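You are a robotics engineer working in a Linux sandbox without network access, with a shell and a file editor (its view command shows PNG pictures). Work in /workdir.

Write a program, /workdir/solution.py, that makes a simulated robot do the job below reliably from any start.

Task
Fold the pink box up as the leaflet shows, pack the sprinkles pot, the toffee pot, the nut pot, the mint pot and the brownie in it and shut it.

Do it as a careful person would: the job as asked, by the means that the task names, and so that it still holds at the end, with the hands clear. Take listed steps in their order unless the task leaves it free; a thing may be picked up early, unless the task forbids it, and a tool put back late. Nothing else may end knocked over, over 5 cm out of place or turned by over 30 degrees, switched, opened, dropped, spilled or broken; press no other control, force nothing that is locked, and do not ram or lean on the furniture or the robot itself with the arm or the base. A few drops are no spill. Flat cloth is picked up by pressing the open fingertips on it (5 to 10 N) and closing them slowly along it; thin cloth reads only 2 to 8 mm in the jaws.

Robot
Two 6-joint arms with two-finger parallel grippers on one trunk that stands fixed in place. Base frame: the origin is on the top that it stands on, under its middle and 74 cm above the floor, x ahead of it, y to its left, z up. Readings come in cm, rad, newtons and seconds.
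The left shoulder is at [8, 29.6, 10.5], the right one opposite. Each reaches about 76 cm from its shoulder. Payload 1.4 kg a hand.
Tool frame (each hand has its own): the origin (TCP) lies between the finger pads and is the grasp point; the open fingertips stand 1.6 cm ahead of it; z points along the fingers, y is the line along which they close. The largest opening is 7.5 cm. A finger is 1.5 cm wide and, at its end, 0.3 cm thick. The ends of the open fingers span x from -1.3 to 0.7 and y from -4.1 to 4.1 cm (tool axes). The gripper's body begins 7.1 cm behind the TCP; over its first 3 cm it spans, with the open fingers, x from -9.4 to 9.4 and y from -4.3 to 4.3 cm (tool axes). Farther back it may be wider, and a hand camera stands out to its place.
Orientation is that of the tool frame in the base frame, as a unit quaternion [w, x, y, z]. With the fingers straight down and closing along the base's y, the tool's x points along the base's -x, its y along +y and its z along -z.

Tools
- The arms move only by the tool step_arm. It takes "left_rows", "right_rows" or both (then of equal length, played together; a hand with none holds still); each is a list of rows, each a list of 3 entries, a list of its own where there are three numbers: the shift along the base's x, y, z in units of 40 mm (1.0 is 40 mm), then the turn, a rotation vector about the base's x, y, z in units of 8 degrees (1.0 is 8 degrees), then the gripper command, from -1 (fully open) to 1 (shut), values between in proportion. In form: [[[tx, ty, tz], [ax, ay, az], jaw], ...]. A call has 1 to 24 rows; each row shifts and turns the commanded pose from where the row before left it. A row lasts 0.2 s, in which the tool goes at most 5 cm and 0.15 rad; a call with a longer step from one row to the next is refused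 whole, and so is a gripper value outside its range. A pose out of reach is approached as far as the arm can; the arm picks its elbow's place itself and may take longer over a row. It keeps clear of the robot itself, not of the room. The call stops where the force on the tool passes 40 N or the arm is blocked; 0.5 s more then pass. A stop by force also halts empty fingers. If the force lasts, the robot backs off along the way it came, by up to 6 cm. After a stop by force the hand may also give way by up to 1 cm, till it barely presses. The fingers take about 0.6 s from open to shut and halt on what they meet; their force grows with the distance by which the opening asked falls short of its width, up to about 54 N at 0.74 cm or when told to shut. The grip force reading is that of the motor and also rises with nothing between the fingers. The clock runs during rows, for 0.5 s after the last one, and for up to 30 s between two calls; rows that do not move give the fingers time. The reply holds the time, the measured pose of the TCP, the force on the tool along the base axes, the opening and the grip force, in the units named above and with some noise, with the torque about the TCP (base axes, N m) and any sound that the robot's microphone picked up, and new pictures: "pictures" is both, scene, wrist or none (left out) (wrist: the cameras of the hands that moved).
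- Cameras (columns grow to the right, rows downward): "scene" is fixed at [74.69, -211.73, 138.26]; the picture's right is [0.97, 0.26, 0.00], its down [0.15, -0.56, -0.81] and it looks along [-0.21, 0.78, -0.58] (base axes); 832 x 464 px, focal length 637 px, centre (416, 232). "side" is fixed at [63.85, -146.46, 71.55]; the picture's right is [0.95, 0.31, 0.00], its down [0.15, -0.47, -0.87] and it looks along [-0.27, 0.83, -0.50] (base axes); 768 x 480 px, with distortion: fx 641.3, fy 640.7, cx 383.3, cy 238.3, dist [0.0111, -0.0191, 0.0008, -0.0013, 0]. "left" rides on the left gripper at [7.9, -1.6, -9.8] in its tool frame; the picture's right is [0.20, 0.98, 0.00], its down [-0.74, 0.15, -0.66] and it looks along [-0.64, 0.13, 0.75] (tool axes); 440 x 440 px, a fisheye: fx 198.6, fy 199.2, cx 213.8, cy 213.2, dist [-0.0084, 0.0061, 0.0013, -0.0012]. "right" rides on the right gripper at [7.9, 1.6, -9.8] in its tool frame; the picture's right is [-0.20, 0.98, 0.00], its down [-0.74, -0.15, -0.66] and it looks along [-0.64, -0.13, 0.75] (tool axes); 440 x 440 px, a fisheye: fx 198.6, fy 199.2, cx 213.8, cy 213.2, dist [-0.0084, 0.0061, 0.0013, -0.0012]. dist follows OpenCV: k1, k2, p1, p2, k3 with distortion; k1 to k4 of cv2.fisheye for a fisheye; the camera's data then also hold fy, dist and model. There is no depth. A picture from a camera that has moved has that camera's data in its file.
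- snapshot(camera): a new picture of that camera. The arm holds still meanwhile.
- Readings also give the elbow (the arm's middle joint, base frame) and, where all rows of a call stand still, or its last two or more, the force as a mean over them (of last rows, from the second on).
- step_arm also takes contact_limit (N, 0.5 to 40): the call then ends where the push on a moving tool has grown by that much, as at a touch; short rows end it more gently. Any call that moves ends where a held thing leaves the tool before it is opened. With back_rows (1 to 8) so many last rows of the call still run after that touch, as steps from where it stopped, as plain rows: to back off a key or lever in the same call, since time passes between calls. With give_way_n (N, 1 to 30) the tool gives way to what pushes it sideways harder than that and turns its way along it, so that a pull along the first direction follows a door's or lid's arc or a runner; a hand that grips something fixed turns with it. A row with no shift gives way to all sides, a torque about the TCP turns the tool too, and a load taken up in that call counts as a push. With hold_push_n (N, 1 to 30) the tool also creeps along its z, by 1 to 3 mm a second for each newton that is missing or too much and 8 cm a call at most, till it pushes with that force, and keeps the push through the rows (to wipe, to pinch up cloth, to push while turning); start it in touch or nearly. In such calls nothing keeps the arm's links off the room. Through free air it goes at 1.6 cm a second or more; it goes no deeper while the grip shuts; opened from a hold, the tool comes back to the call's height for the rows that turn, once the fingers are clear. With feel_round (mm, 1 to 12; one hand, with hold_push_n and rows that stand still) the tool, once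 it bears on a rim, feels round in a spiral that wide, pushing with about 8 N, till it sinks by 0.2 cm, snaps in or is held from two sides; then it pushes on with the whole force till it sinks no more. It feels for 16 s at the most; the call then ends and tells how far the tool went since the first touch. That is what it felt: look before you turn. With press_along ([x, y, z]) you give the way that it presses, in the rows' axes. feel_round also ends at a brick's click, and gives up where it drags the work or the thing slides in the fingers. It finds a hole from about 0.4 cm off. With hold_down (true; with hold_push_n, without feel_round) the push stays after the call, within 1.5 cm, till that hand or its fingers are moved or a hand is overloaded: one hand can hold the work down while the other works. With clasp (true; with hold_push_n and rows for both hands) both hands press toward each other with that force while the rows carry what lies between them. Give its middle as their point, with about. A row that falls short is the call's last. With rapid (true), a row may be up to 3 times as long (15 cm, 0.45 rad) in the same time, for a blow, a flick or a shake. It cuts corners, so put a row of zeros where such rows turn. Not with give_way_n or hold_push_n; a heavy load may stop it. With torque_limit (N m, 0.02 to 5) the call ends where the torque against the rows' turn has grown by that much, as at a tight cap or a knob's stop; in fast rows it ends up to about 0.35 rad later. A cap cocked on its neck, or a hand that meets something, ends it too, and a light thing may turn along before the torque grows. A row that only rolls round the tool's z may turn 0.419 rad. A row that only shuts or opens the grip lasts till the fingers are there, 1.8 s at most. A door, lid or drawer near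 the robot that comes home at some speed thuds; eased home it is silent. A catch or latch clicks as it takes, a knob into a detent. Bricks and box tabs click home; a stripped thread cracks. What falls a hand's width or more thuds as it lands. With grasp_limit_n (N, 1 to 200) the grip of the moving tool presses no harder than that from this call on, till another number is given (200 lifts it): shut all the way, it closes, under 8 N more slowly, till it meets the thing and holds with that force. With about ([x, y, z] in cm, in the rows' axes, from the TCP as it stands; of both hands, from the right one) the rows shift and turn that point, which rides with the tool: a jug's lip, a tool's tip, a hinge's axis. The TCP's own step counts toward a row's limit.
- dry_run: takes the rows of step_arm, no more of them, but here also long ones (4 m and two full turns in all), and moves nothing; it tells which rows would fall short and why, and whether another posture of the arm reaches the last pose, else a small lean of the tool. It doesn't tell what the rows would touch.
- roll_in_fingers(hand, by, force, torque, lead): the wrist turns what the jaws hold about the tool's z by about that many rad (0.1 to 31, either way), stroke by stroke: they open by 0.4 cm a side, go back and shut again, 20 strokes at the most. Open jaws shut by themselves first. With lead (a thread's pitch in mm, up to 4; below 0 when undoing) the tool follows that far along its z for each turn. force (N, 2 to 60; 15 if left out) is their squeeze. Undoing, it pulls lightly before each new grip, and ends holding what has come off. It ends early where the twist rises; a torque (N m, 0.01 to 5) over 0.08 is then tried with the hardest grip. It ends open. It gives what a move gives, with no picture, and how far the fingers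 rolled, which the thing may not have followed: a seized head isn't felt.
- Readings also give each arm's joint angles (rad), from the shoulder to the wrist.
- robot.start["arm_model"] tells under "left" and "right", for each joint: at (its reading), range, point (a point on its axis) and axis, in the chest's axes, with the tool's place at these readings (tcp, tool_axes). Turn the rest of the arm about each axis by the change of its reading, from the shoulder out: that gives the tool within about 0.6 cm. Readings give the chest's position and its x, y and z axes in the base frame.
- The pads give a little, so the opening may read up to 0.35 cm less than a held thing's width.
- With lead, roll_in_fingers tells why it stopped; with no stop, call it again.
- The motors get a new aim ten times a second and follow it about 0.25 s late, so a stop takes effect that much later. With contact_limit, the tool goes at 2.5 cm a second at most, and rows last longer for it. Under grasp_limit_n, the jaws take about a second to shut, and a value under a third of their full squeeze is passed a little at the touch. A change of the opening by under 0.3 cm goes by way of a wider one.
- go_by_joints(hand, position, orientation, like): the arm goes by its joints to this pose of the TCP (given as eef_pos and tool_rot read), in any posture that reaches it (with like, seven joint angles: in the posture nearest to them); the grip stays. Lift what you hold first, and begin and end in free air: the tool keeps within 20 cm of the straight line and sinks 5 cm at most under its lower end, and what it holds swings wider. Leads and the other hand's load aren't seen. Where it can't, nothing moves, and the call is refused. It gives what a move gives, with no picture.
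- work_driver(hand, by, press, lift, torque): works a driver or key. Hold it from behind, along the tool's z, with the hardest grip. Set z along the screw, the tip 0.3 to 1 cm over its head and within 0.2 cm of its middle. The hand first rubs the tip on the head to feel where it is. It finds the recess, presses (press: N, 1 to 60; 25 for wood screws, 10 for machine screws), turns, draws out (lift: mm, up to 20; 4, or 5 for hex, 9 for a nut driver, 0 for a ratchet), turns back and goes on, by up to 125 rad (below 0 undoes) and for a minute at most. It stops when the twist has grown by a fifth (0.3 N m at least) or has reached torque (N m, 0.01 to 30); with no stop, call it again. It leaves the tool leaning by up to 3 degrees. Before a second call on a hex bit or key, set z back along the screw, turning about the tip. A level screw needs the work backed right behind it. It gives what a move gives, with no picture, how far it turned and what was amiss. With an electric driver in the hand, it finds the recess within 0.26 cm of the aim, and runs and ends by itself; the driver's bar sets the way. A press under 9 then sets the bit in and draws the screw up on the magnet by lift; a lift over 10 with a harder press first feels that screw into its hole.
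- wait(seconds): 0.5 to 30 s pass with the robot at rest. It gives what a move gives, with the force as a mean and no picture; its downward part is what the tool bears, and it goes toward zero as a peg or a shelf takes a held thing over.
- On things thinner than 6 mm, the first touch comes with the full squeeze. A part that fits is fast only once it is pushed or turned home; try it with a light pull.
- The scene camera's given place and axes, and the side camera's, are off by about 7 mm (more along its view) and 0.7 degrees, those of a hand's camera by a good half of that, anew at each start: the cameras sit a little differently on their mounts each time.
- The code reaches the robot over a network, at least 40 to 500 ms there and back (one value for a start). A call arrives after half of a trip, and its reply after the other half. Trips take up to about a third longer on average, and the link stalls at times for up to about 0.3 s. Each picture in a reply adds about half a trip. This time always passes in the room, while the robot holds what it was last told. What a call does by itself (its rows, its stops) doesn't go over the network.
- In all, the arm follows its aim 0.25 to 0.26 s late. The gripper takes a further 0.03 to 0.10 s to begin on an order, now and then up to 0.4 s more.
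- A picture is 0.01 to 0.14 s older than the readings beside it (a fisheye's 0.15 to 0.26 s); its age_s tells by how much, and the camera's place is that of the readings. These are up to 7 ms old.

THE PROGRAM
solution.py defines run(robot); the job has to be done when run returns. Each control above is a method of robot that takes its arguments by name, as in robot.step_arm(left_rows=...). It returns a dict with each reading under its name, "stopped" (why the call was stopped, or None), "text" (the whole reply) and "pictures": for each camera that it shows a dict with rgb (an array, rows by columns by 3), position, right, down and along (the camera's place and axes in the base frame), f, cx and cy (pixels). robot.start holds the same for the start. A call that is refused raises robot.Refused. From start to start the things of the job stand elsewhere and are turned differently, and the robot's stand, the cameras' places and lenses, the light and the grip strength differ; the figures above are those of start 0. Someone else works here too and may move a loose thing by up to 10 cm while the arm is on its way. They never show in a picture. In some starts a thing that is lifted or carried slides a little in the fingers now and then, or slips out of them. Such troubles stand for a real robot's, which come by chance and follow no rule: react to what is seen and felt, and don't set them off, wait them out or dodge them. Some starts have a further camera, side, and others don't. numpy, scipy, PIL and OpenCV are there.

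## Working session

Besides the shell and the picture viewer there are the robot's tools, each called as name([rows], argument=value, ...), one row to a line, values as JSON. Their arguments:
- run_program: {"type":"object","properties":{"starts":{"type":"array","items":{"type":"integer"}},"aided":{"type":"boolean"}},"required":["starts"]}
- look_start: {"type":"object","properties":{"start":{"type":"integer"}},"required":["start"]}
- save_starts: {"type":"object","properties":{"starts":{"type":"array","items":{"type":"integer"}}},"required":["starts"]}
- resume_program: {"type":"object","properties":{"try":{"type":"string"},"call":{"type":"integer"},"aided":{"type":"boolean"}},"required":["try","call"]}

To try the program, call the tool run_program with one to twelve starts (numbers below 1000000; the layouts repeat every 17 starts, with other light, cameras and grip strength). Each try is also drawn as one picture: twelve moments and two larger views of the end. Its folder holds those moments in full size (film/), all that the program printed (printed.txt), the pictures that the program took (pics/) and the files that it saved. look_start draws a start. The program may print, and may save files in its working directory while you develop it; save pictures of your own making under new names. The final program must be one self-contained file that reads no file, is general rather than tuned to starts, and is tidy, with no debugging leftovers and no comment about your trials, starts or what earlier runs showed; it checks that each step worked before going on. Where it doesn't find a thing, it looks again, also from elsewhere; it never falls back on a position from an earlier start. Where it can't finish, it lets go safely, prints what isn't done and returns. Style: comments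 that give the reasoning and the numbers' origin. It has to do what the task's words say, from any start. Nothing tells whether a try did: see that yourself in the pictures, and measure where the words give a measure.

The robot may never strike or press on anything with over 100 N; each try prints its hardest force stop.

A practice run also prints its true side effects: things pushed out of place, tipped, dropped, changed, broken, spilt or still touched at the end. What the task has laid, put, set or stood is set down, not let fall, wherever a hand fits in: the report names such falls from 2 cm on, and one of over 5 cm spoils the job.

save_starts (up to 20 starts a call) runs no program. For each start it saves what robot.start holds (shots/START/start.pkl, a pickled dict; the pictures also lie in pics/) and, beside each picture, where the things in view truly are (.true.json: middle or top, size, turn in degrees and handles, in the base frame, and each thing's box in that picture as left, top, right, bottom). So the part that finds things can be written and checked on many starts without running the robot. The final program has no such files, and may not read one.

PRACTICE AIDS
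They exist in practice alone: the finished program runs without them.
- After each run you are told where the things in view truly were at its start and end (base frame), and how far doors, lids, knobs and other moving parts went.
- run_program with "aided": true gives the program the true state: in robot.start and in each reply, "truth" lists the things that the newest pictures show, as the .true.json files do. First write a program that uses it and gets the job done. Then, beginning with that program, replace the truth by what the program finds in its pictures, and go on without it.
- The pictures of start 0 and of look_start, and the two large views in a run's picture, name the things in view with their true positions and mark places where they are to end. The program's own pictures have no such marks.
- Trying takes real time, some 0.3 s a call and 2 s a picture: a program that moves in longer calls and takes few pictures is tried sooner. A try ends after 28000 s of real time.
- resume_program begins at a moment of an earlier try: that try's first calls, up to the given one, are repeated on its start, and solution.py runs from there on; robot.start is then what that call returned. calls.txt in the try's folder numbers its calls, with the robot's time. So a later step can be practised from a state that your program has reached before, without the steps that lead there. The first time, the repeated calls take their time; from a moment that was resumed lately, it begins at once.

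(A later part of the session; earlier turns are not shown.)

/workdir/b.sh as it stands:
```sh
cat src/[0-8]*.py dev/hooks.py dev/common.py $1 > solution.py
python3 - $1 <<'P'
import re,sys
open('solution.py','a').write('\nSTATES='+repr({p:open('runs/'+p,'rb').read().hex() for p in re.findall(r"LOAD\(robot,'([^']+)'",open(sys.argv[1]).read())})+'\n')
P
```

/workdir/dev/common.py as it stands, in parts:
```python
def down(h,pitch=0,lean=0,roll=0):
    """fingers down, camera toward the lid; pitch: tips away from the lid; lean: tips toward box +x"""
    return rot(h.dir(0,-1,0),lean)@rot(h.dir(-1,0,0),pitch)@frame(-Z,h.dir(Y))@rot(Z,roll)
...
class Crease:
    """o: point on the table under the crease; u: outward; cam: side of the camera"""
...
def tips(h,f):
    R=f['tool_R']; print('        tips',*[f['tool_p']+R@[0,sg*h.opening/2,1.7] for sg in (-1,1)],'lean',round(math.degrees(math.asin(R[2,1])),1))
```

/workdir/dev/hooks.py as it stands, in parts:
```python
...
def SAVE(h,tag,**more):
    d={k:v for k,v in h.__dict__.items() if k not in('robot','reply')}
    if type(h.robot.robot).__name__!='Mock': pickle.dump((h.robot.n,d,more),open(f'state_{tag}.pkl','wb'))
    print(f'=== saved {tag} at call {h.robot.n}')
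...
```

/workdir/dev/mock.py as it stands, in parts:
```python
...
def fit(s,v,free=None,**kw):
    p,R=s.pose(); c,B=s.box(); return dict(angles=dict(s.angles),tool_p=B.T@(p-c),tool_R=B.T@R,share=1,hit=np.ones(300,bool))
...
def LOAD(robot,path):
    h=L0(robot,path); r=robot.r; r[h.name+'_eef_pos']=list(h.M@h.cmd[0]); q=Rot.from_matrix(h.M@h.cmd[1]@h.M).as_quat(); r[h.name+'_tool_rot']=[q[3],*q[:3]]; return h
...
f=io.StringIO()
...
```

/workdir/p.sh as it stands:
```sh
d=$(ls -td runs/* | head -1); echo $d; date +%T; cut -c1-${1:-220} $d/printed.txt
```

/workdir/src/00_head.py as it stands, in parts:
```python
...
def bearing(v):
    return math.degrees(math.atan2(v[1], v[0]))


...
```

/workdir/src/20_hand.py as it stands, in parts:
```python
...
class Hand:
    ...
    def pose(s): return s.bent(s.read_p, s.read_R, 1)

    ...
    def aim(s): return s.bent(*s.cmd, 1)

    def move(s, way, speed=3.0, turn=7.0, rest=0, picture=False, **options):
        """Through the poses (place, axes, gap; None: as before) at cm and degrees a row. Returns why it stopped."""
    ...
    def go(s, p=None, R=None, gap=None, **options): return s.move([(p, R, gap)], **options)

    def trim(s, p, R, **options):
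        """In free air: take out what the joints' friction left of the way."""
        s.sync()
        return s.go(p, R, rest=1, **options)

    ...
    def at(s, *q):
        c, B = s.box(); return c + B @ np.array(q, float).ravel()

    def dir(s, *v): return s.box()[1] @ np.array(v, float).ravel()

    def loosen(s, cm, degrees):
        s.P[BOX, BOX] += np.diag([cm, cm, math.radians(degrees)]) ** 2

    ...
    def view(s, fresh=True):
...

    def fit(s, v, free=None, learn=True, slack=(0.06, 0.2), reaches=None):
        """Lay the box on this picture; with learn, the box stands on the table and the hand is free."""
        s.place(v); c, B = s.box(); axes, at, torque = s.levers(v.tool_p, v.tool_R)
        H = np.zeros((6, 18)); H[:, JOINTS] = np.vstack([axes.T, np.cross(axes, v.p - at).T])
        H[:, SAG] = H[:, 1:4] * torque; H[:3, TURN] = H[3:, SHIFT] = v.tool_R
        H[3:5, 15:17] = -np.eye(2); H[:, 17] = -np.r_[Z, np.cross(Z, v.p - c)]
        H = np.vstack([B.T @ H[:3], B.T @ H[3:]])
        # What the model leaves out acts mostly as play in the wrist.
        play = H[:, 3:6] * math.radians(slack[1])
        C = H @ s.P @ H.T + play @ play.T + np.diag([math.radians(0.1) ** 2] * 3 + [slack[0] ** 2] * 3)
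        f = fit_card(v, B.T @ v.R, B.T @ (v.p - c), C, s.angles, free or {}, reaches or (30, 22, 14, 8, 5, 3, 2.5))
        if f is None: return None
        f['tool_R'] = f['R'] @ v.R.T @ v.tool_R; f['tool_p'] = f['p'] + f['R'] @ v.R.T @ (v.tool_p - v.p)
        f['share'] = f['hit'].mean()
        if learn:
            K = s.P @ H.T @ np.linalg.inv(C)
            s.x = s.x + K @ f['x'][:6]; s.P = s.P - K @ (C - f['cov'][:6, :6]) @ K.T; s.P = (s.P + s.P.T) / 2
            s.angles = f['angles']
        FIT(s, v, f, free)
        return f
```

resume_program(try="016_start3", call=16)

```text
start 3: the program ran to its end; ended at 42 s after 12 calls; force stops 0; side effects: none; picture: runs/024_start3/film.png
truly, at the start (base frame, cm): pink box middle [28.0, -39.6, 0.2], turned 65.0 degrees; sprinkles pot middle [63.9, -45.2, 1.4], turned -133.0 degrees; pink box inside top [27.8, -39.6, 0.3], turned 65.0 degrees; toffee pot middle [25.9, -4.9, 1.4], turned -165.0 degrees; nut pot middle [50.9, -29.2, 1.4], turned 129.0 degrees; mint pot middle [53.1, -51.7, 1.4], turned 152.0 degrees; brownie middle [54.9, -60.0, 1.2], turned -46.0 degrees; pink box left side middle [23.2, -49.8, 0.2], turned to 0.0 degrees (shut 90.0, open 0.0); pink box left back ear middle [12.6, -44.8, 0.2], turned to 0.0 degrees (shut 90.0, open 0.0); black shaft seal middle [28.3, 15.6, 0.7], turned -43.0 degrees; pink box left front ear middle [33.8, -54.8, 0.2], turned to -0.0 degrees (shut 90.0, open 0.0); pink box back wall middle [17.4, -34.6, 0.2], turned to -0.0 degrees (shut 90.0, open 0.0); pink box left lid wing middle [2.6, -39.0, 0.2], turned to 0.0 degrees (shut 90.0, open 0.0); pink box front wall middle [38.6, -44.6, 0.2], turned to -0.0 degrees (shut 90.0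, open 0.0); pink box lid middle [7.2, -29.9, 0.2], turned to 0.0 degrees (shut 90.0, open 0.0); pink box wall top middle [41.2, -45.9, 0.2], turned to -0.0 degrees (shut 90.0, open 0.0)
truly, at the end (base frame, cm): pink box middle [27.2, -41.0, 0.2], turned 62.0 degrees; sprinkles pot middle [63.9, -45.2, 1.4], turned -133.0 degrees; pink box inside top [27.0, -40.9, 0.3], turned 62.0 degrees; toffee pot middle [25.9, -4.9, 1.4], turned -165.0 degrees; nut pot middle [50.9, -29.2, 1.4], turned 129.0 degrees; mint pot middle [53.1, -51.7, 1.4], turned 152.0 degrees; brownie middle [54.9, -60.0, 1.2], turned -46.0 degrees; pink box right side middle [32.5, -31.1, 0.2], turned to 0.1 degrees (shut 90.0, open 0.0); pink box right front ear middle [42.8, -36.7, 0.2], turned to 0.1 degrees (shut 90.0, open 0.0); pink box front wall middle [37.5, -46.6, 0.2], turned to 0.0 degrees (shut 90.0, open 0.0); pink box right back ear middle [22.2, -25.6, 0.2], turned to 0.1 degrees (shut 90.0, open 0.0); pink box wall top middle [40.1, -47.9, 0.2], turned to 0.0 degrees (shut 90.0, open 0.0); pink box back wall middle [16.8, -35.5, 0.2], turned to 0.0 degrees (shut 90.0, open 0.0); pink box inner wall middle [42.6, -49.3, 0.2], turned to -0.0 degrees (shut 90.0, open 0.0); black shaft seal middle [28.3, 15.6, 0.7], turned -43.0 degrees; pink box left side middle [21.9, -50.9, 0.2], turned to -0.0 degrees (shut 90.0, open 0.0)
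truly, parts that move: pink box left side turns from 90 (shut) to 0 (open) degrees: 0 at the start, 0 to 0 on the way, -0 at the end; pink box left back ear turns from 90 (shut) to 0 (open) degrees: 0 at the start, 0 to 0 on the way, 0 at the end; pink box left front ear turns from 90 (shut) to 0 (open) degrees: -0 at the start, -0 to -0 on the way, -0 at the end; pink box back wall turns from 90 (shut) to 0 (open) degrees: -0 at the start, -0 to 0.1 on the way, 0 at the end; pink box left lid wing turns from 90 (shut) to 0 (open) degrees: 0 at the start, 0 to 0 on the way, 0 at the end; pink box front wall turns from 90 (shut) to 0 (open) degrees: -0 at the start, -0 to 0.1 on the way, 0 at the end; pink box lid turns from 90 (shut) to 0 (open) degrees: 0 at the start, 0 to 0 on the way, 0 at the end; pink box wall top turns from 90 (shut) to 0 (open) degrees: -0 at the start, -0 to -0 on the way, 0 at the end
#17 lift:554           t=28 box[10.81 -1.1   5.96] err[-0.21  0.34  0.11] r[ 0.9 -0.1  1.3] F[ 0. -0.  0.] o=6.5/6.55 g=0.0  
#18 lift:554           t=30 box[10.88 -1.1   2.98] err[-0.15  0.34  0.12] r[ 0.9 -0.   0.8] F[-0. -0.  1.] o=6.5/6.55 g=0.0  
#19 lift:554           t=31 box[11.12 -1.59  2.83] err[ 0.09 -0.15 -0.03] r[-0.4 -0.1 -0.1] F[-2.  0.  0.] o=6.5/6.55 g=0.1  
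#20    fit 219/260 d[-0.1  0.2 -0.2][ 0.11 -0.02  0.01] tcp[11.19 -1.61  2.84] box[ 28.94 -39.16] 65.3  | T: 
#21 lift:555           t=33 box[11.06 -1.29  1.67] err[0.03 0.04 0.47] r[-0.1  0.1 -0. ] F[-3.  4. 25.] o=6.44/6.55 g=0.1  
#22 lift:556           t=34 box[10.92 -1.41  1.64] err[ 0.87 -0.08  0.47] r[-0.5 -1.9 -0.6] F[ 6.  6. 24.] o=5.44/0.00 g=8.5  
#23 lift:565           t=36 box[10.64 -1.53  2.04] err[ 1.17 -0.2   0.56] r[-0.8 -2.9 -0.7] F[ 5.  4. 22.] o=5.28/0.00 g=11.6  
#23    fit 166/199 d[-0.5 -0.3  0.5][0.15 0.17 0.21] tcp[10.9  -1.43  2.33] box[ 28.94 -39.16] 65.3 sideR=7.4~1.1 | T: 
        tips [ 8.39 -2.04  0.55] [13.66 -2.06  0.96] lean 4.5
#24 lift:565           t=38 box[10.42 -1.75  2.42] err[ 1.27 -0.42  0.58] r[-1.  -3.4 -0.6] F[-1.  4. 17.] o=4.04/0.00 g=0.1  
#24    fit 153/174 d[-0.3 -0.1  0.7][0.27 0.26 0.14] tcp[10.82 -1.53  2.62] box[ 28.94 -39.16] 65.3 sideR=0.1~1.7 | T: 
        tips [ 9.2  -2.15  0.63] [13.14 -2.14  1.52] lean 12.8
#25 lift:567           t=39 box[10.14 -2.22  2.72] err[ 0.98 -0.87  0.22] r[-1.7 -2.4 -1.1] F[ 1. -1.  2.] o=6.38/6.38 g=0.0  
#26 lift:567           t=40 box[ 9.59 -2.04  4.87] err[ 0.42 -0.67 -0.15] r[-1.5 -1.  -1.4] F[ 1. -0. -1.] o=6.44/6.38 g=0.0  
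#27 run:572            t=41 box[ 6.68 -2.95  6.87] err[ 0.67 -0.93 -0.13] r[-2.6 -1.6 -1.7] F[ 1.  2. -1.] o=6.44/6.38 g=0.1  
#28    fit 231/290 d[ 0.  -0.   2.9][ 1.3   0.37 -0.  ] tcp[ 8.03 -2.    6.84] box[ 28.25 -40.61] 62.4 sideR=35.0~1.2 | T: 
=== saved a at call 28
```

```bash
cd /workdir && cat > dev/e5.py <<'E'
def lift(h,c,r,to=30,a0=2.0,deep=0.7,grip=18,press=26,push=8,step=4):
    g=min(7.5,r+a0+0.3)
    P=c.pose(-a0,0.3+1.0,-3.5,g); h.go(P[0]+2*Z,P[1],g); h.go(*P,speed=1.5); h.trim(*P[:2]); h.fit(h.view())
    h.go(*c.pose(-a0,0.3-deep,-3.5,g),speed=0.5)
    h.go(*c.pose(-a0-0.8,0.3-deep,-4.5,r+a0)[:2],0,rest=2,grasp_limit_n=grip)
    a=h.opening-r+0.1 if h.opening>r else 1.5
    way=[]
    for th in np.arange(step,to+1,step):
        d=np.array([r*math.cos(math.radians(th))+a,r*math.sin(math.radians(th))-0.3]); g=np.linalg.norm(d)
        way.append((*c.pose(-a,0.3+0.12,bearing(d),g,press=press*np.interp(th,[0,12],[.7,1]),push=push*np.interp(th,[0,12],[0.5,1]))[:2],0))
    h.move(way,turn=6,picture=True); h.angles[c.name]=to; f=h.fit(h.view(False),{c.name:20},learn=False,slack=(0.5,2)); tips(h,f)
    p,R=h.pose(); h.go(p+0.2*Z,R,0); h.go(p+0.5*Z,R,7.5,grasp_limit_n=200); h.go(p+3.5*Z)
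def scan(h,name,guesses,**kw):
    v=h.view(); best=None
    for a in guesses:
        h.angles[name]=a; f=h.fit(v,{name:8},learn=False,quiet=True)
        if f and (best is None or f['hit'].sum()-0.5*(~f['hit']).sum()>best[0]): best=(f['hit'].sum()-0.5*(~f['hit']).sum(),f['angles'][name])
    h.angles[name]=best[1]; return h.fit(v,{name:8})
def run(robot):
    h=LOAD(robot,'016_start3/state_cal.pkl')
    for s,n in ((1,'sideR'),(-1,'sideL')):
      for k in range(2):
        c=Crease(h.at(s*8.65,-3,0),h.dir(s*X),h.dir(Y),20); c.name=n
        lift(h,c,5.15,to=32)
        h.go(h.at(s*5,-2,7),down(h,10)); h.loosen(1,3); scan(h,n,(0,15,30))
        if h.angles[n]>5: break
    SAVE(h,'a')
E
sed -i 's/slack=(0.06, 0.2), reaches=None):/slack=(0.06, 0.2), reaches=None, quiet=False):/; s/^        FIT(s, v, f, free)/        if not quiet: FIT(s, v, f, free)/' src/20_hand.py
sh b.sh dev/e5.py; python3 dev/mock.py 3 2>&1 | tail -5
```

```text
mock done
```

resume_program(try="016_start3", call=16)

```text
start 3: the program ran to its end; ended at 89 s after 48 calls; force stops 3, the hardest at 40 N; side effects: none; picture: runs/025_start3/film.png
truly, at the start (base frame, cm): pink box middle [28.0, -39.6, 0.2], turned 65.0 degrees; sprinkles pot middle [63.9, -45.2, 1.4], turned -133.0 degrees; pink box inside top [27.8, -39.6, 0.3], turned 65.0 degrees; toffee pot middle [25.9, -4.9, 1.4], turned -165.0 degrees; nut pot middle [50.9, -29.2, 1.4], turned 129.0 degrees; mint pot middle [53.1, -51.7, 1.4], turned 152.0 degrees; brownie middle [54.9, -60.0, 1.2], turned -46.0 degrees; pink box left side middle [23.2, -49.8, 0.2], turned to 0.0 degrees (shut 90.0, open 0.0); pink box left back ear middle [12.6, -44.8, 0.2], turned to 0.0 degrees (shut 90.0, open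 0.0); black shaft seal middle [28.3, 15.6, 0.7], turned -43.0 degrees; pink box left front ear middle [33.8, -54.8, 0.2], turned to -0.0 degrees (shut 90.0, open 0.0); pink box back wall middle [17.4, -34.6, 0.2], turned to -0.0 degrees (shut 90.0, open 0.0); pink box left lid wing middle [2.6, -39.0, 0.2], turned to 0.0 degrees (shut 90.0, open 0.0); pink box front wall middle [38.6, -44.6, 0.2], turned to -0.0 degrees (shut 90.0, open 0.0); pink box lid middle [7.2, -29.9, 0.2], turned to 0.0 degrees (shut 90.0, open 0.0); pink box wall top middle [41.2, -45.9, 0.2], turned to -0.0 degrees (shut 90.0, open 0.0)
truly, at the end (base frame, cm): pink box middle [28.4, -39.3, 0.2], turned 65.0 degrees; sprinkles pot middle [63.9, -45.2, 1.4], turned -133.0 degrees; pink box inside top [28.2, -39.2, 0.3], turned 65.0 degrees; toffee pot middle [25.9, -4.9, 1.4], turned -165.0 degrees; nut pot middle [50.9, -29.2, 1.4], turned 129.0 degrees; mint pot middle [53.1, -51.7, 1.4], turned 152.0 degrees; brownie middle [54.9, -60.0, 1.2], turned -46.0 degrees; pink box left side middle [23.7, -49.4, 0.6], turned to 10.3 degrees (shut 90.0, open 0.0); pink box left front ear middle [34.3, -54.4, 0.6], turned to 0.3 degrees (shut 90.0, open 0.0); pink box front wall middle [39.0, -44.3, 0.2], turned to 0.0 degrees (shut 90.0, open 0.0); pink box wall top middle [41.6, -45.5, 0.2], turned to -0.0 degrees (shut 90.0, open 0.0); pink box left back ear middle [13.1, -44.5, 0.6], turned to 0.5 degrees (shut 90.0, open 0.0); pink box back wall middle [17.7, -34.4, 0.2], turned to -0.0 degrees (shut 90.0, open 0.0); pink box inner wall middle [44.2, -46.7, 0.2], turned to 0.0 degrees (shut 90.0, open 0.0); pink box right side middle [33.1, -29.1, 0.2], turned to 0.1 degrees (shut 90.0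, open 0.0); black shaft seal middle [28.3, 15.6, 0.7], turned -43.0 degrees
truly, parts that move: pink box left side turns from 90 (shut) to 0 (open) degrees: 0 at the start, 0 to 31.4 on the way, 10.3 at the end; pink box left back ear turns from 90 (shut) to 0 (open) degrees: 0 at the start, 0 to 0.5 on the way, 0.5 at the end; pink box left front ear turns from 90 (shut) to 0 (open) degrees: -0 at the start, -0 to 0.3 on the way, 0.3 at the end; pink box back wall turns from 90 (shut) to 0 (open) degrees: -0 at the start, -0 to 0.1 on the way, -0 at the end; pink box left lid wing turns from 90 (shut) to 0 (open) degrees: 0 at the start, 0 to 0 on the way, 0 at the end; pink box front wall turns from 90 (shut) to 0 (open) degrees: -0 at the start, -0 to 0.2 on the way, 0 at the end; pink box lid turns from 90 (shut) to 0 (open) degrees: 0 at the start, 0 to 0 on the way, 0 at the end; pink box wall top turns from 90 (shut) to 0 (open) degrees: -0 at the start, -0.1 to -0 on the way, -0 at the end
.39   2.06] [-7.41 -3.27  0.59] lean -19.3
#48 lift:563           t=68 box[-8.11 -2.75  2.44] err[ 0.23 -0.24 -0.16] r[-0.5 -0.9  0.7] F[3. 1. 4.] o=1.79/0.00 g=0.2  
#49 lift:563           t=69 box[-9.73 -3.09  3.46] err[-1.39 -0.59  0.56] r[-1.1  4.1  0.4] F[-3.  2.  7.] o=7.45/7.50 g=0.0  
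#50 lift:563           t=70 box[-8.65 -3.43  5.71] err[-0.31 -0.93 -0.19] r[-1.7  0.6  1.3] F[-0. -0. -1.] o=7.44/7.50 g=0.1  
#51 run:576            t=72 box[-5.29 -2.44  6.77] err[-0.29 -0.42 -0.23] r[-1.1  0.6  1.1] F[ 2.  1. -1.] o=7.44/7.50 g=0.0  
#52    fit 241/277 d[ 0.1  0.  -0.5][-0.28  0.31 -0.03] tcp[-5.6  -2.1   6.73] box[ 28.84 -39.83] 64.2 sideL=0.4~0.7 | T: 
#53 lift:554           t=74 box[-10.52  -2.12   4.59] err[-0.04  0.32 -0.24] r[ 1.   0.3 -0.9] F[-1. -2.  0.] o=7.44/7.45 g=0.0  
#54 lift:554           t=75 box[-10.51  -2.41   2.77] err[-0.04  0.02 -0.05] r[-0.1 -0.   0.1] F[0. 0. 2.] o=7.44/7.45 g=0.0  
#55 lift:554           t=76 box[-10.56  -2.59   2.76] err[-0.08 -0.15 -0.07] r[-0.6  0.1  0.1] F[-0. -0.  2.] o=7.44/7.45 g=0.0  
#56    fit 200/233 d[ 0.  -0.  -0.2][-0.04  0.02 -0.  ] tcp[-10.62  -2.56   2.75] box[ 28.87 -39.81] 64.2  | T: 
#57 lift:555           t=79 box[-10.54  -2.37   1.67] err[-0.04  0.04  0.54] r[-0.3 -0.   0.2] F[ 3.  5. 28.] o=7.41/7.45 g=0.0  
#58 lift:556           t=80 box[-10.6   -2.56   1.94] err[0. 0. 0.] r[0. 0. 0.] F[-2.  4. 11.] o=6.29/0.00 g=7.6 stopped in row 3 (right hand): the force on the tool passed its limit at 40 N (the readings are from after the 
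#59 lift:562           t=83 box[-9.2  -2.21  2.56] err[-2.63 -2.2   1.45] r[-4.4  8.7  0.8] F[-8. -1. 20.] o=5.71/0.00 g=9.3  
#59    fit 134/169 d[-1.3  0.3 -0.2][-0.31 -0.26  0.33] tcp[-9.58 -2.59  3.15] box[ 28.87 -39.81] 64.2 sideL=30.9~1.5 | T: 
        tips [-12.83  -3.18   2.79] [-7.56 -3.17  0.57] lean -22.8
#60 lift:563           t=84 box[-9.63 -2.67  2.9 ] err[-0.43 -0.44  0.13] r[-0.7  1.8 -0.5] F[-0.  1.  6.] o=4.46/0.00 g=0.1  
#61 lift:563           t=86 box[-10.51  -2.72   3.59] err[-1.31 -0.49  0.52] r[-0.8  4.6 -0.6] F[-3.  1.  7.] o=7.44/7.50 g=0.1  
#62 lift:563           t=86 box[-9.33 -2.65  5.7 ] err[-0.13 -0.42 -0.37] r[-0.5  0.7  0.1] F[-1. -0. -1.] o=7.5/7.50 g=0.1  
#63 run:576            t=88 box[-5.17 -2.14  6.62] err[-0.17 -0.12 -0.38] r[-0.2  0.7  0.6] F[ 1.  3. -1.] o=7.5/7.50 g=0.1  
#64    fit 236/280 d[ 0.   0.  -1.1][-0.96  0.1   0.01] tcp[-6.15 -1.89  6.64] box[ 29.36 -38.85] 65.3 sideL=11.2~0.9 | T: 
=== saved a at call 64
```

```bash
cd /workdir && sh p.sh 170 | grep -v "fit.*T: $" | grep -E "g=[1-9]|tips|stopped|side" ; grep "fit" runs/025*/printed.txt | cut -c1-170 | grep side
```

```text
#22 lift:556           t=34 box[10.45 -2.33  1.54] err[0.9  0.01 0.47] r[-0.4 -2.1 -0.2] F[ 4.  7. 26.] o=6.51/0.00 g=12.7  
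#23 lift:562           t=36 box[ 9.78 -2.39  2.51] err[0. 0. 0.] r[0. 0. 0.] F[-2.  4. 10.] o=6.12/0.00 g=0.1 stopped in row 6 (right hand): the force on the tool passed 
        tips [ 7.37 -3.01  0.57] [13.42 -3.05  1.52] lean 9.0
#34 lift:556           t=49 box[10.38 -2.5   1.59] err[ 0.87 -0.02  0.51] r[-0.1 -2.3 -0.5] F[ 8.  5. 26.] o=6.48/0.00 g=16.5  
#35 lift:562           t=50 box[10.07 -2.58  2.33] err[0. 0. 0.] r[0. 0. 0.] F[ 1.  2. 12.] o=6.33/0.00 g=0.1 stopped in row 5 (right hand): the force on the tool passed 
        tips [ 7.49 -3.19  0.52] [13.78 -3.19  1.24] lean 6.4
#46 lift:556           t=64 box[-10.4   -2.53   1.55] err[-0.88 -0.02  0.47] r[-0.1  2.   0.2] F[-5.  6. 29.] o=6.57/0.00 g=14.8  
        tips [-11.59  -3.39   2.06] [-7.41 -3.27  0.59] lean -19.3
#58 lift:556           t=80 box[-10.6   -2.56   1.94] err[0. 0. 0.] r[0. 0. 0.] F[-2.  4. 11.] o=6.29/0.00 g=7.6 stopped in row 3 (right hand): the force on the tool pass
#59 lift:562           t=83 box[-9.2  -2.21  2.56] err[-2.63 -2.2   1.45] r[-4.4  8.7  0.8] F[-8. -1. 20.] o=5.71/0.00 g=9.3  
        tips [-12.83  -3.18   2.79] [-7.56 -3.17  0.57] lean -22.8
#23    fit 168/190 d[-0.3 -0.   0.6][0.25 0.02 0.05] tcp[10.15 -2.41  2.61] box[ 28.93 -39.16] 65.3 sideR=0.2~1.2 | T: 
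#28    fit 277/301 d[0.1 0.  0.9][ 0.47  0.14 -0.  ] tcp[ 5.47 -1.48  6.51] box[ 28.72 -39.7 ] 64.4 sideR=-0.2~0.8 | T: 
#35    fit 183/208 d[-0.3 -0.5  0.7][0.2  0.02 0.09] tcp[10.46 -2.6   2.46] box[ 28.71 -39.66] 64.5 sideR=-0.1~1.1 | T: 
#40    fit 270/298 d[ 0.  -0.   0.7][ 0.32  0.06 -0.02] tcp[ 5.26 -1.62  6.48] box[ 28.52 -40.01] 63.8 sideR=-0.2~0.8 | T: 
#47    fit 158/187 d[-0.6  0.6 -0.3][-0.55 -0.2   0.29] tcp[-8.99 -2.73  2.83] box[ 28.46 -40.01] 63.7 sideL=0.2~0.9 | T: 
#52    fit 241/277 d[ 0.1  0.  -0.5][-0.28  0.31 -0.03] tcp[-5.6  -2.1   6.73] box[ 28.84 -39.83] 64.2 sideL=0.4~0.7 | T: 
#59    fit 134/169 d[-1.3  0.3 -0.2][-0.31 -0.26  0.33] tcp[-9.58 -2.59  3.15] box[ 28.87 -39.81] 64.2 sideL=30.9~1.5 | T: 
#64    fit 236/280 d[ 0.   0.  -1.1][-0.96  0.1   0.01] tcp[-6.15 -1.89  6.64] box[ 29.36 -38.85] 65.3 sideL=11.2~0.9 | T: 
```

```bash
cd /workdir && cat >> dev/common.py <<'E'
def scan(h,name,guesses,v=None,learn=True,**kw):
    v=v or h.view(); best=None
    for a in guesses:
        h.angles[name]=a; f=h.fit(v,{name:8},learn=False,quiet=True,**kw)
        if f and (best is None or f['hit'].sum()-0.5*(~f['hit']).sum()>best[0]): best=(f['hit'].sum()-0.5*(~f['hit']).sum(),f['angles'][name])
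    h.angles[name]=best[1]; return h.fit(v,{name:8},learn=learn,**kw)
E
cat > dev/e5.py <<'E'
def watch(h,c,guess):
    f=scan(h,c.name,[guess-15,guess,guess+15],learn=False,slack=(0.5,2)); tips(h,f)
def run(robot):
    h=LOAD(robot,'025_start3/state_a.pkl'); s=-1; r=5.15
    def crease():
        c=Crease(h.at(s*8.65,-3,0),h.dir(s*X),h.dir(Y),20); c.name='sideL'; return c
    def look():
        h.go(h.at(s*6,-2,7),down(h,10)); h.loosen(.5,2); a=h.angles['sideL']; scan(h,'sideL',(a-45,a-30,a-15,a))
    c=crease(); a=1.8; g=7.4
    P=c.pose(-a,1.3,-2,g); h.go(P[0]+2*Z,P[1],g); h.go(*P,speed=1.5); h.trim(*P[:2])
    h.go(*c.pose(-a,0.3-.5,-2,g),speed=0.5)
    h.go(*c.pose(-a-0.5,0.3-.5,-2,r+a)[:2],0,rest=2,grasp_limit_n=13); watch(h,c,12)
    for L in (8,16,24,30):
        g=min(h.opening,7)-0.25
        h.go(*c.pose(-1.2,0.42,L,g,press=20,push=5)[:2],0,turn=4); watch(h,c,12+1.3*L)
    p,R=h.pose(); h.go(*c.pose(-1.2,0.42,5,6.5,press=15)[:2],0,turn=3); watch(h,c,30)
    h.go(*c.pose(-1.2,1,0,7.5),grasp_limit_n=200); h.go(h.aim()[0]+4*Z); look()
    SAVE(h,'a')
E
sh b.sh dev/e5.py; python3 dev/mock.py 3 2>&1 | tail -5
```

```text
mock done
```

resume_program(try="025_start3", call=64, aided=true)

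```text
start 3: the program ran to its end; ended at 114 s after 20 calls; force stops 2, the hardest at 45 N; side effects: none; picture: runs/026_start3/film.png
truly, at the start (base frame, cm): pink box middle [28.0, -39.6, 0.2], turned 65.0 degrees; sprinkles pot middle [63.9, -45.2, 1.4], turned -133.0 degrees; pink box inside top [27.8, -39.6, 0.3], turned 65.0 degrees; toffee pot middle [25.9, -4.9, 1.4], turned -165.0 degrees; nut pot middle [50.9, -29.2, 1.4], turned 129.0 degrees; mint pot middle [53.1, -51.7, 1.4], turned 152.0 degrees; brownie middle [54.9, -60.0, 1.2], turned -46.0 degrees; pink box left side middle [23.2, -49.8, 0.2], turned to 0.0 degrees (shut 90.0, open 0.0); pink box left back ear middle [12.6, -44.8, 0.2], turned to 0.0 degrees (shut 90.0, open 0.0); black shaft seal middle [28.3, 15.6, 0.7], turned -43.0 degrees; pink box left front ear middle [33.8, -54.8, 0.2], turned to -0.0 degrees (shut 90.0, open 0.0); pink box back wall middle [17.4, -34.6, 0.2], turned to -0.0 degrees (shut 90.0, open 0.0); pink box left lid wing middle [2.6, -39.0, 0.2], turned to 0.0 degrees (shut 90.0, open 0.0); pink box front wall middle [38.6, -44.6, 0.2], turned to -0.0 degrees (shut 90.0, open 0.0); pink box lid middle [7.2, -29.9, 0.2], turned to 0.0 degrees (shut 90.0, open 0.0); pink box wall top middle [41.2, -45.9, 0.2], turned to -0.0 degrees (shut 90.0, open 0.0)
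truly, at the end (base frame, cm): pink box middle [26.8, -41.0, 0.2], turned 64.0 degrees; sprinkles pot middle [63.9, -45.2, 1.4], turned -133.0 degrees; pink box inside top [26.7, -40.9, 0.3], turned 64.0 degrees; toffee pot middle [25.9, -4.9, 1.4], turned -165.0 degrees; nut pot middle [50.9, -29.2, 1.4], turned 129.0 degrees; mint pot middle [53.1, -51.7, 1.4], turned 152.0 degrees; brownie middle [54.9, -60.0, 1.2], turned -46.0 degrees; pink box left side middle [21.9, -51.0, 0.2], turned to 0.3 degrees (shut 90.0, open 0.0); pink box front wall middle [37.3, -46.1, 0.2], turned to 0.0 degrees (shut 90.0, open 0.0); pink box left front ear middle [32.4, -56.2, 0.2], turned to 0.5 degrees (shut 90.0, open 0.0); pink box wall top middle [39.9, -47.4, 0.2], turned to 0.0 degrees (shut 90.0, open 0.0); pink box inner wall middle [42.5, -48.7, 0.2], turned to 0.0 degrees (shut 90.0, open 0.0); pink box right side middle [31.8, -30.9, 0.2], turned to 0.1 degrees (shut 90.0, open 0.0); pink box back wall middle [16.3, -35.8, 0.2], turned to 0.0 degrees (shut 90.0, open 0.0); pink box left back ear middle [11.4, -45.9, 0.2], turned to 0.4 degrees (shut 90.0, open 0.0); pink box right front ear middle [42.3, -36.1, 0.2], turned to 0.5 degrees (shut 90.0, open 0.0)
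truly, parts that move: pink box left side turns from 90 (shut) to 0 (open) degrees: 0 at the start, -0.1 to 0.3 on the way, 0.3 at the end; pink box left back ear turns from 90 (shut) to 0 (open) degrees: 0 at the start, 0 to 0.4 on the way, 0.4 at the end; pink box left front ear turns from 90 (shut) to 0 (open) degrees: -0 at the start, -0 to 0.5 on the way, 0.5 at the end; pink box back wall turns from 90 (shut) to 0 (open) degrees: -0 at the start, -0 to 0.1 on the way, 0 at the end; pink box left lid wing turns from 90 (shut) to 0 (open) degrees: 0 at the start, 0 to 0 on the way, 0 at the end; pink box front wall turns from 90 (shut) to 0 (open) degrees: -0 at the start, -0 to 0.2 on the way, 0 at the end; pink box lid turns from 90 (shut) to 0 (open) degrees: 0 at the start, 0 to 0 on the way, 0 at the end; pink box wall top turns from 90 (shut) to 0 (open) degrees: -0 at the start, -0 to -0 on the way, 0 at the end
 0.2] 64.0 tilt 0, earFL=0.5
        tips [-11.06  -4.6    0.46] [-6.51 -4.46  0.47] lean 0.1
#71 run:572            t=97 box[-9.54 -3.    2.13] err[-1.81 -2.66  0.84] r[-6.1  4.5  2. ] F[-5.  0. 14.] o=2.51/0.00 g=0.1  
#72    fit 138/182 d[-0.8  1.1  0.9][ 1.18 -0.55  0.13] tcp[-7.45 -3.57  2.29] box[ 29.36 -38.85] 65.3 sideL=5.6~4.0 | T: BOX [27.0, -40.8, 0.2] 64.0 tilt 0, earFL=0.5
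        tips [-7.63 -4.2   0.73] [-7.61 -4.2   0.72] lean -6.9
#73 run:572            t=100 box[-7.07 -2.94  1.83] err[-2.39 -2.35  1.12] r[-5.1  7.3  2.2] F[-6. -2. 17.] o=0.02/0.00 g=6.1  
#74    fit 131/173 d[-0.5  0.8 -0.1][ 0.81 -0.56  0.22] tcp[-6.35 -3.55  2.2 ] box[ 29.36 -38.85] 65.3 sideL=4.1~3.4 | T: BOX [27.3, -40.1, 0.2] 64.0 tilt 0, earFL=0.5
        tips [-6.83 -4.18  0.69] [-6.81 -4.18  0.69] lean -17.2
#75 run:572            t=102 box[-6.64 -2.99  1.79] err[-2.42 -2.04  1.43] r[-4.5  7.7  1.9] F[-6. -1. 15.] o=0.02/0.00 g=6.0  
#76    fit 126/167 d[-0.4  1.2 -0.3][ 0.65 -0.38  0.31] tcp[-6.15 -3.4   2.26] box[ 29.36 -38.85] 65.3 sideL=6.2~3.7 | T: BOX [27.3, -39.8, 0.2] 65.0 tilt 0, earFL=0.5, earFR=0.5
        tips [-6.82 -4.03  0.83] [-6.8  -4.03  0.82] lean -24.5
#77 run:572            t=104 box[-6.43 -3.08  1.72] err[-2.52 -1.81  1.69] r[-3.8  8.3  1.7] F[-6. -2. 15.] o=0.02/0.00 g=6.7  
#78    fit 117/160 d[-0.2  1.5 -0.3][ 0.52 -0.12  0.44] tcp[-6.09 -3.19  2.31] box[ 29.36 -38.85] 65.3 sideL=8.8~4.0 | T: BOX [27.3, -39.8, 0.2] 65.0 tilt 0, earFL=0.5, earFR=0.5
        tips [-6.91 -3.81  0.96] [-6.89 -3.81  0.95] lean -30.6
#79 run:573            t=108 box[-9.76 -2.79  2.06] err[ 0.76 -1.75  0.34] r[-5.  -2.6 -0.3] F[ 6. -0. 10.] o=0.02/0.00 g=6.4  
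#80    fit 115/163 d[ 0.4 -0.5  0.6][1.18 0.11 0.72] tcp[-8.42 -2.64  2.68] box[ 29.36 -38.85] 65.3 sideL=45.1~8.0 | T: BOX [26.8, -41.2, 0.2] 63.0 tilt 0, earFL=0.5
        tips [-8.47 -3.25  1.09] [-8.45 -3.25  1.09] lean -2.1
#81 run:574            t=110 box[-11.36  -2.77   2.67] err[-0.16 -0.34 -0.09] r[-0.9  0.2  0.1] F[-0. -1.  0.] o=7.49/7.50 g=0.0  
#82 run:574            t=111 box[-11.53  -3.07   6.44] err[-0.31 -0.62 -0.32] r[-1.5  0.5 -0. ] F[ 1. -1. -1.] o=7.49/7.50 g=0.1  
#83 run:574            t=113 box[-6.06 -2.82  6.79] err[-0.06 -0.8  -0.22] r[-2.2 -0.5  2.1] F[1. 2. 0.] o=7.49/7.50 g=0.1  
#84    fit 201/236 d[-0.  -0.2  1.1][ 2.03 -0.78 -0.02] tcp[-3.78 -3.2   6.8 ] box[ 27.86 -40.49] 64.2 sideL=0.4~0.7 | T: BOX [26.8, -41.0, 0.2] 64.0 tilt 0, earFL=0.5, earFR=0.5
=== saved a at call 84
```

```bash
cd /workdir; ls; ls runs src dev; cat b.sh p.sh
```

```text
b.sh
dev
log.pkl
p.sh
pics
runs
shots
solution.py
src
start0
dev:
cam.py
card.py
common.py
dbg.py
e1.py
e2.py
e3.py
e4.py
e5.py
hooks.py
kin.py
lay.py
lib0.py
mock.py
mont.py
rect.py
t1.py
t2.py
t3.py
t4.py
t5.py
t6.py
t7.py
vis.py

runs:
003_start8
004_start8
005_start6
005_start8
006_start8
007_start8
008_start3
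009_start3
010_start3
011_start3
012_start8
013_start16
013_start8
013_start9
014_start3
014_start8
015_start3
016_start3
017_start3
018_start3
019_start3
020_start3
021_start3
022_start3
023_start3
024_start3
025_start3
026_start3

src:
00_head.py
10_vision.py
20_hand.py
cat src/[0-8]*.py dev/hooks.py dev/common.py $1 > solution.py
python3 - $1 <<'P'
import re,sys
open('solution.py','a').write('\nSTATES='+repr({p:open('runs/'+p,'rb').read().hex() for p in re.findall(r"LOAD\(robot,'([^']+)'",open(sys.argv[1]).read())})+'\n')
P
d=$(ls -td runs/* | head -1); echo $d; date +%T; cut -c1-${1:-220} $d/printed.txt
```

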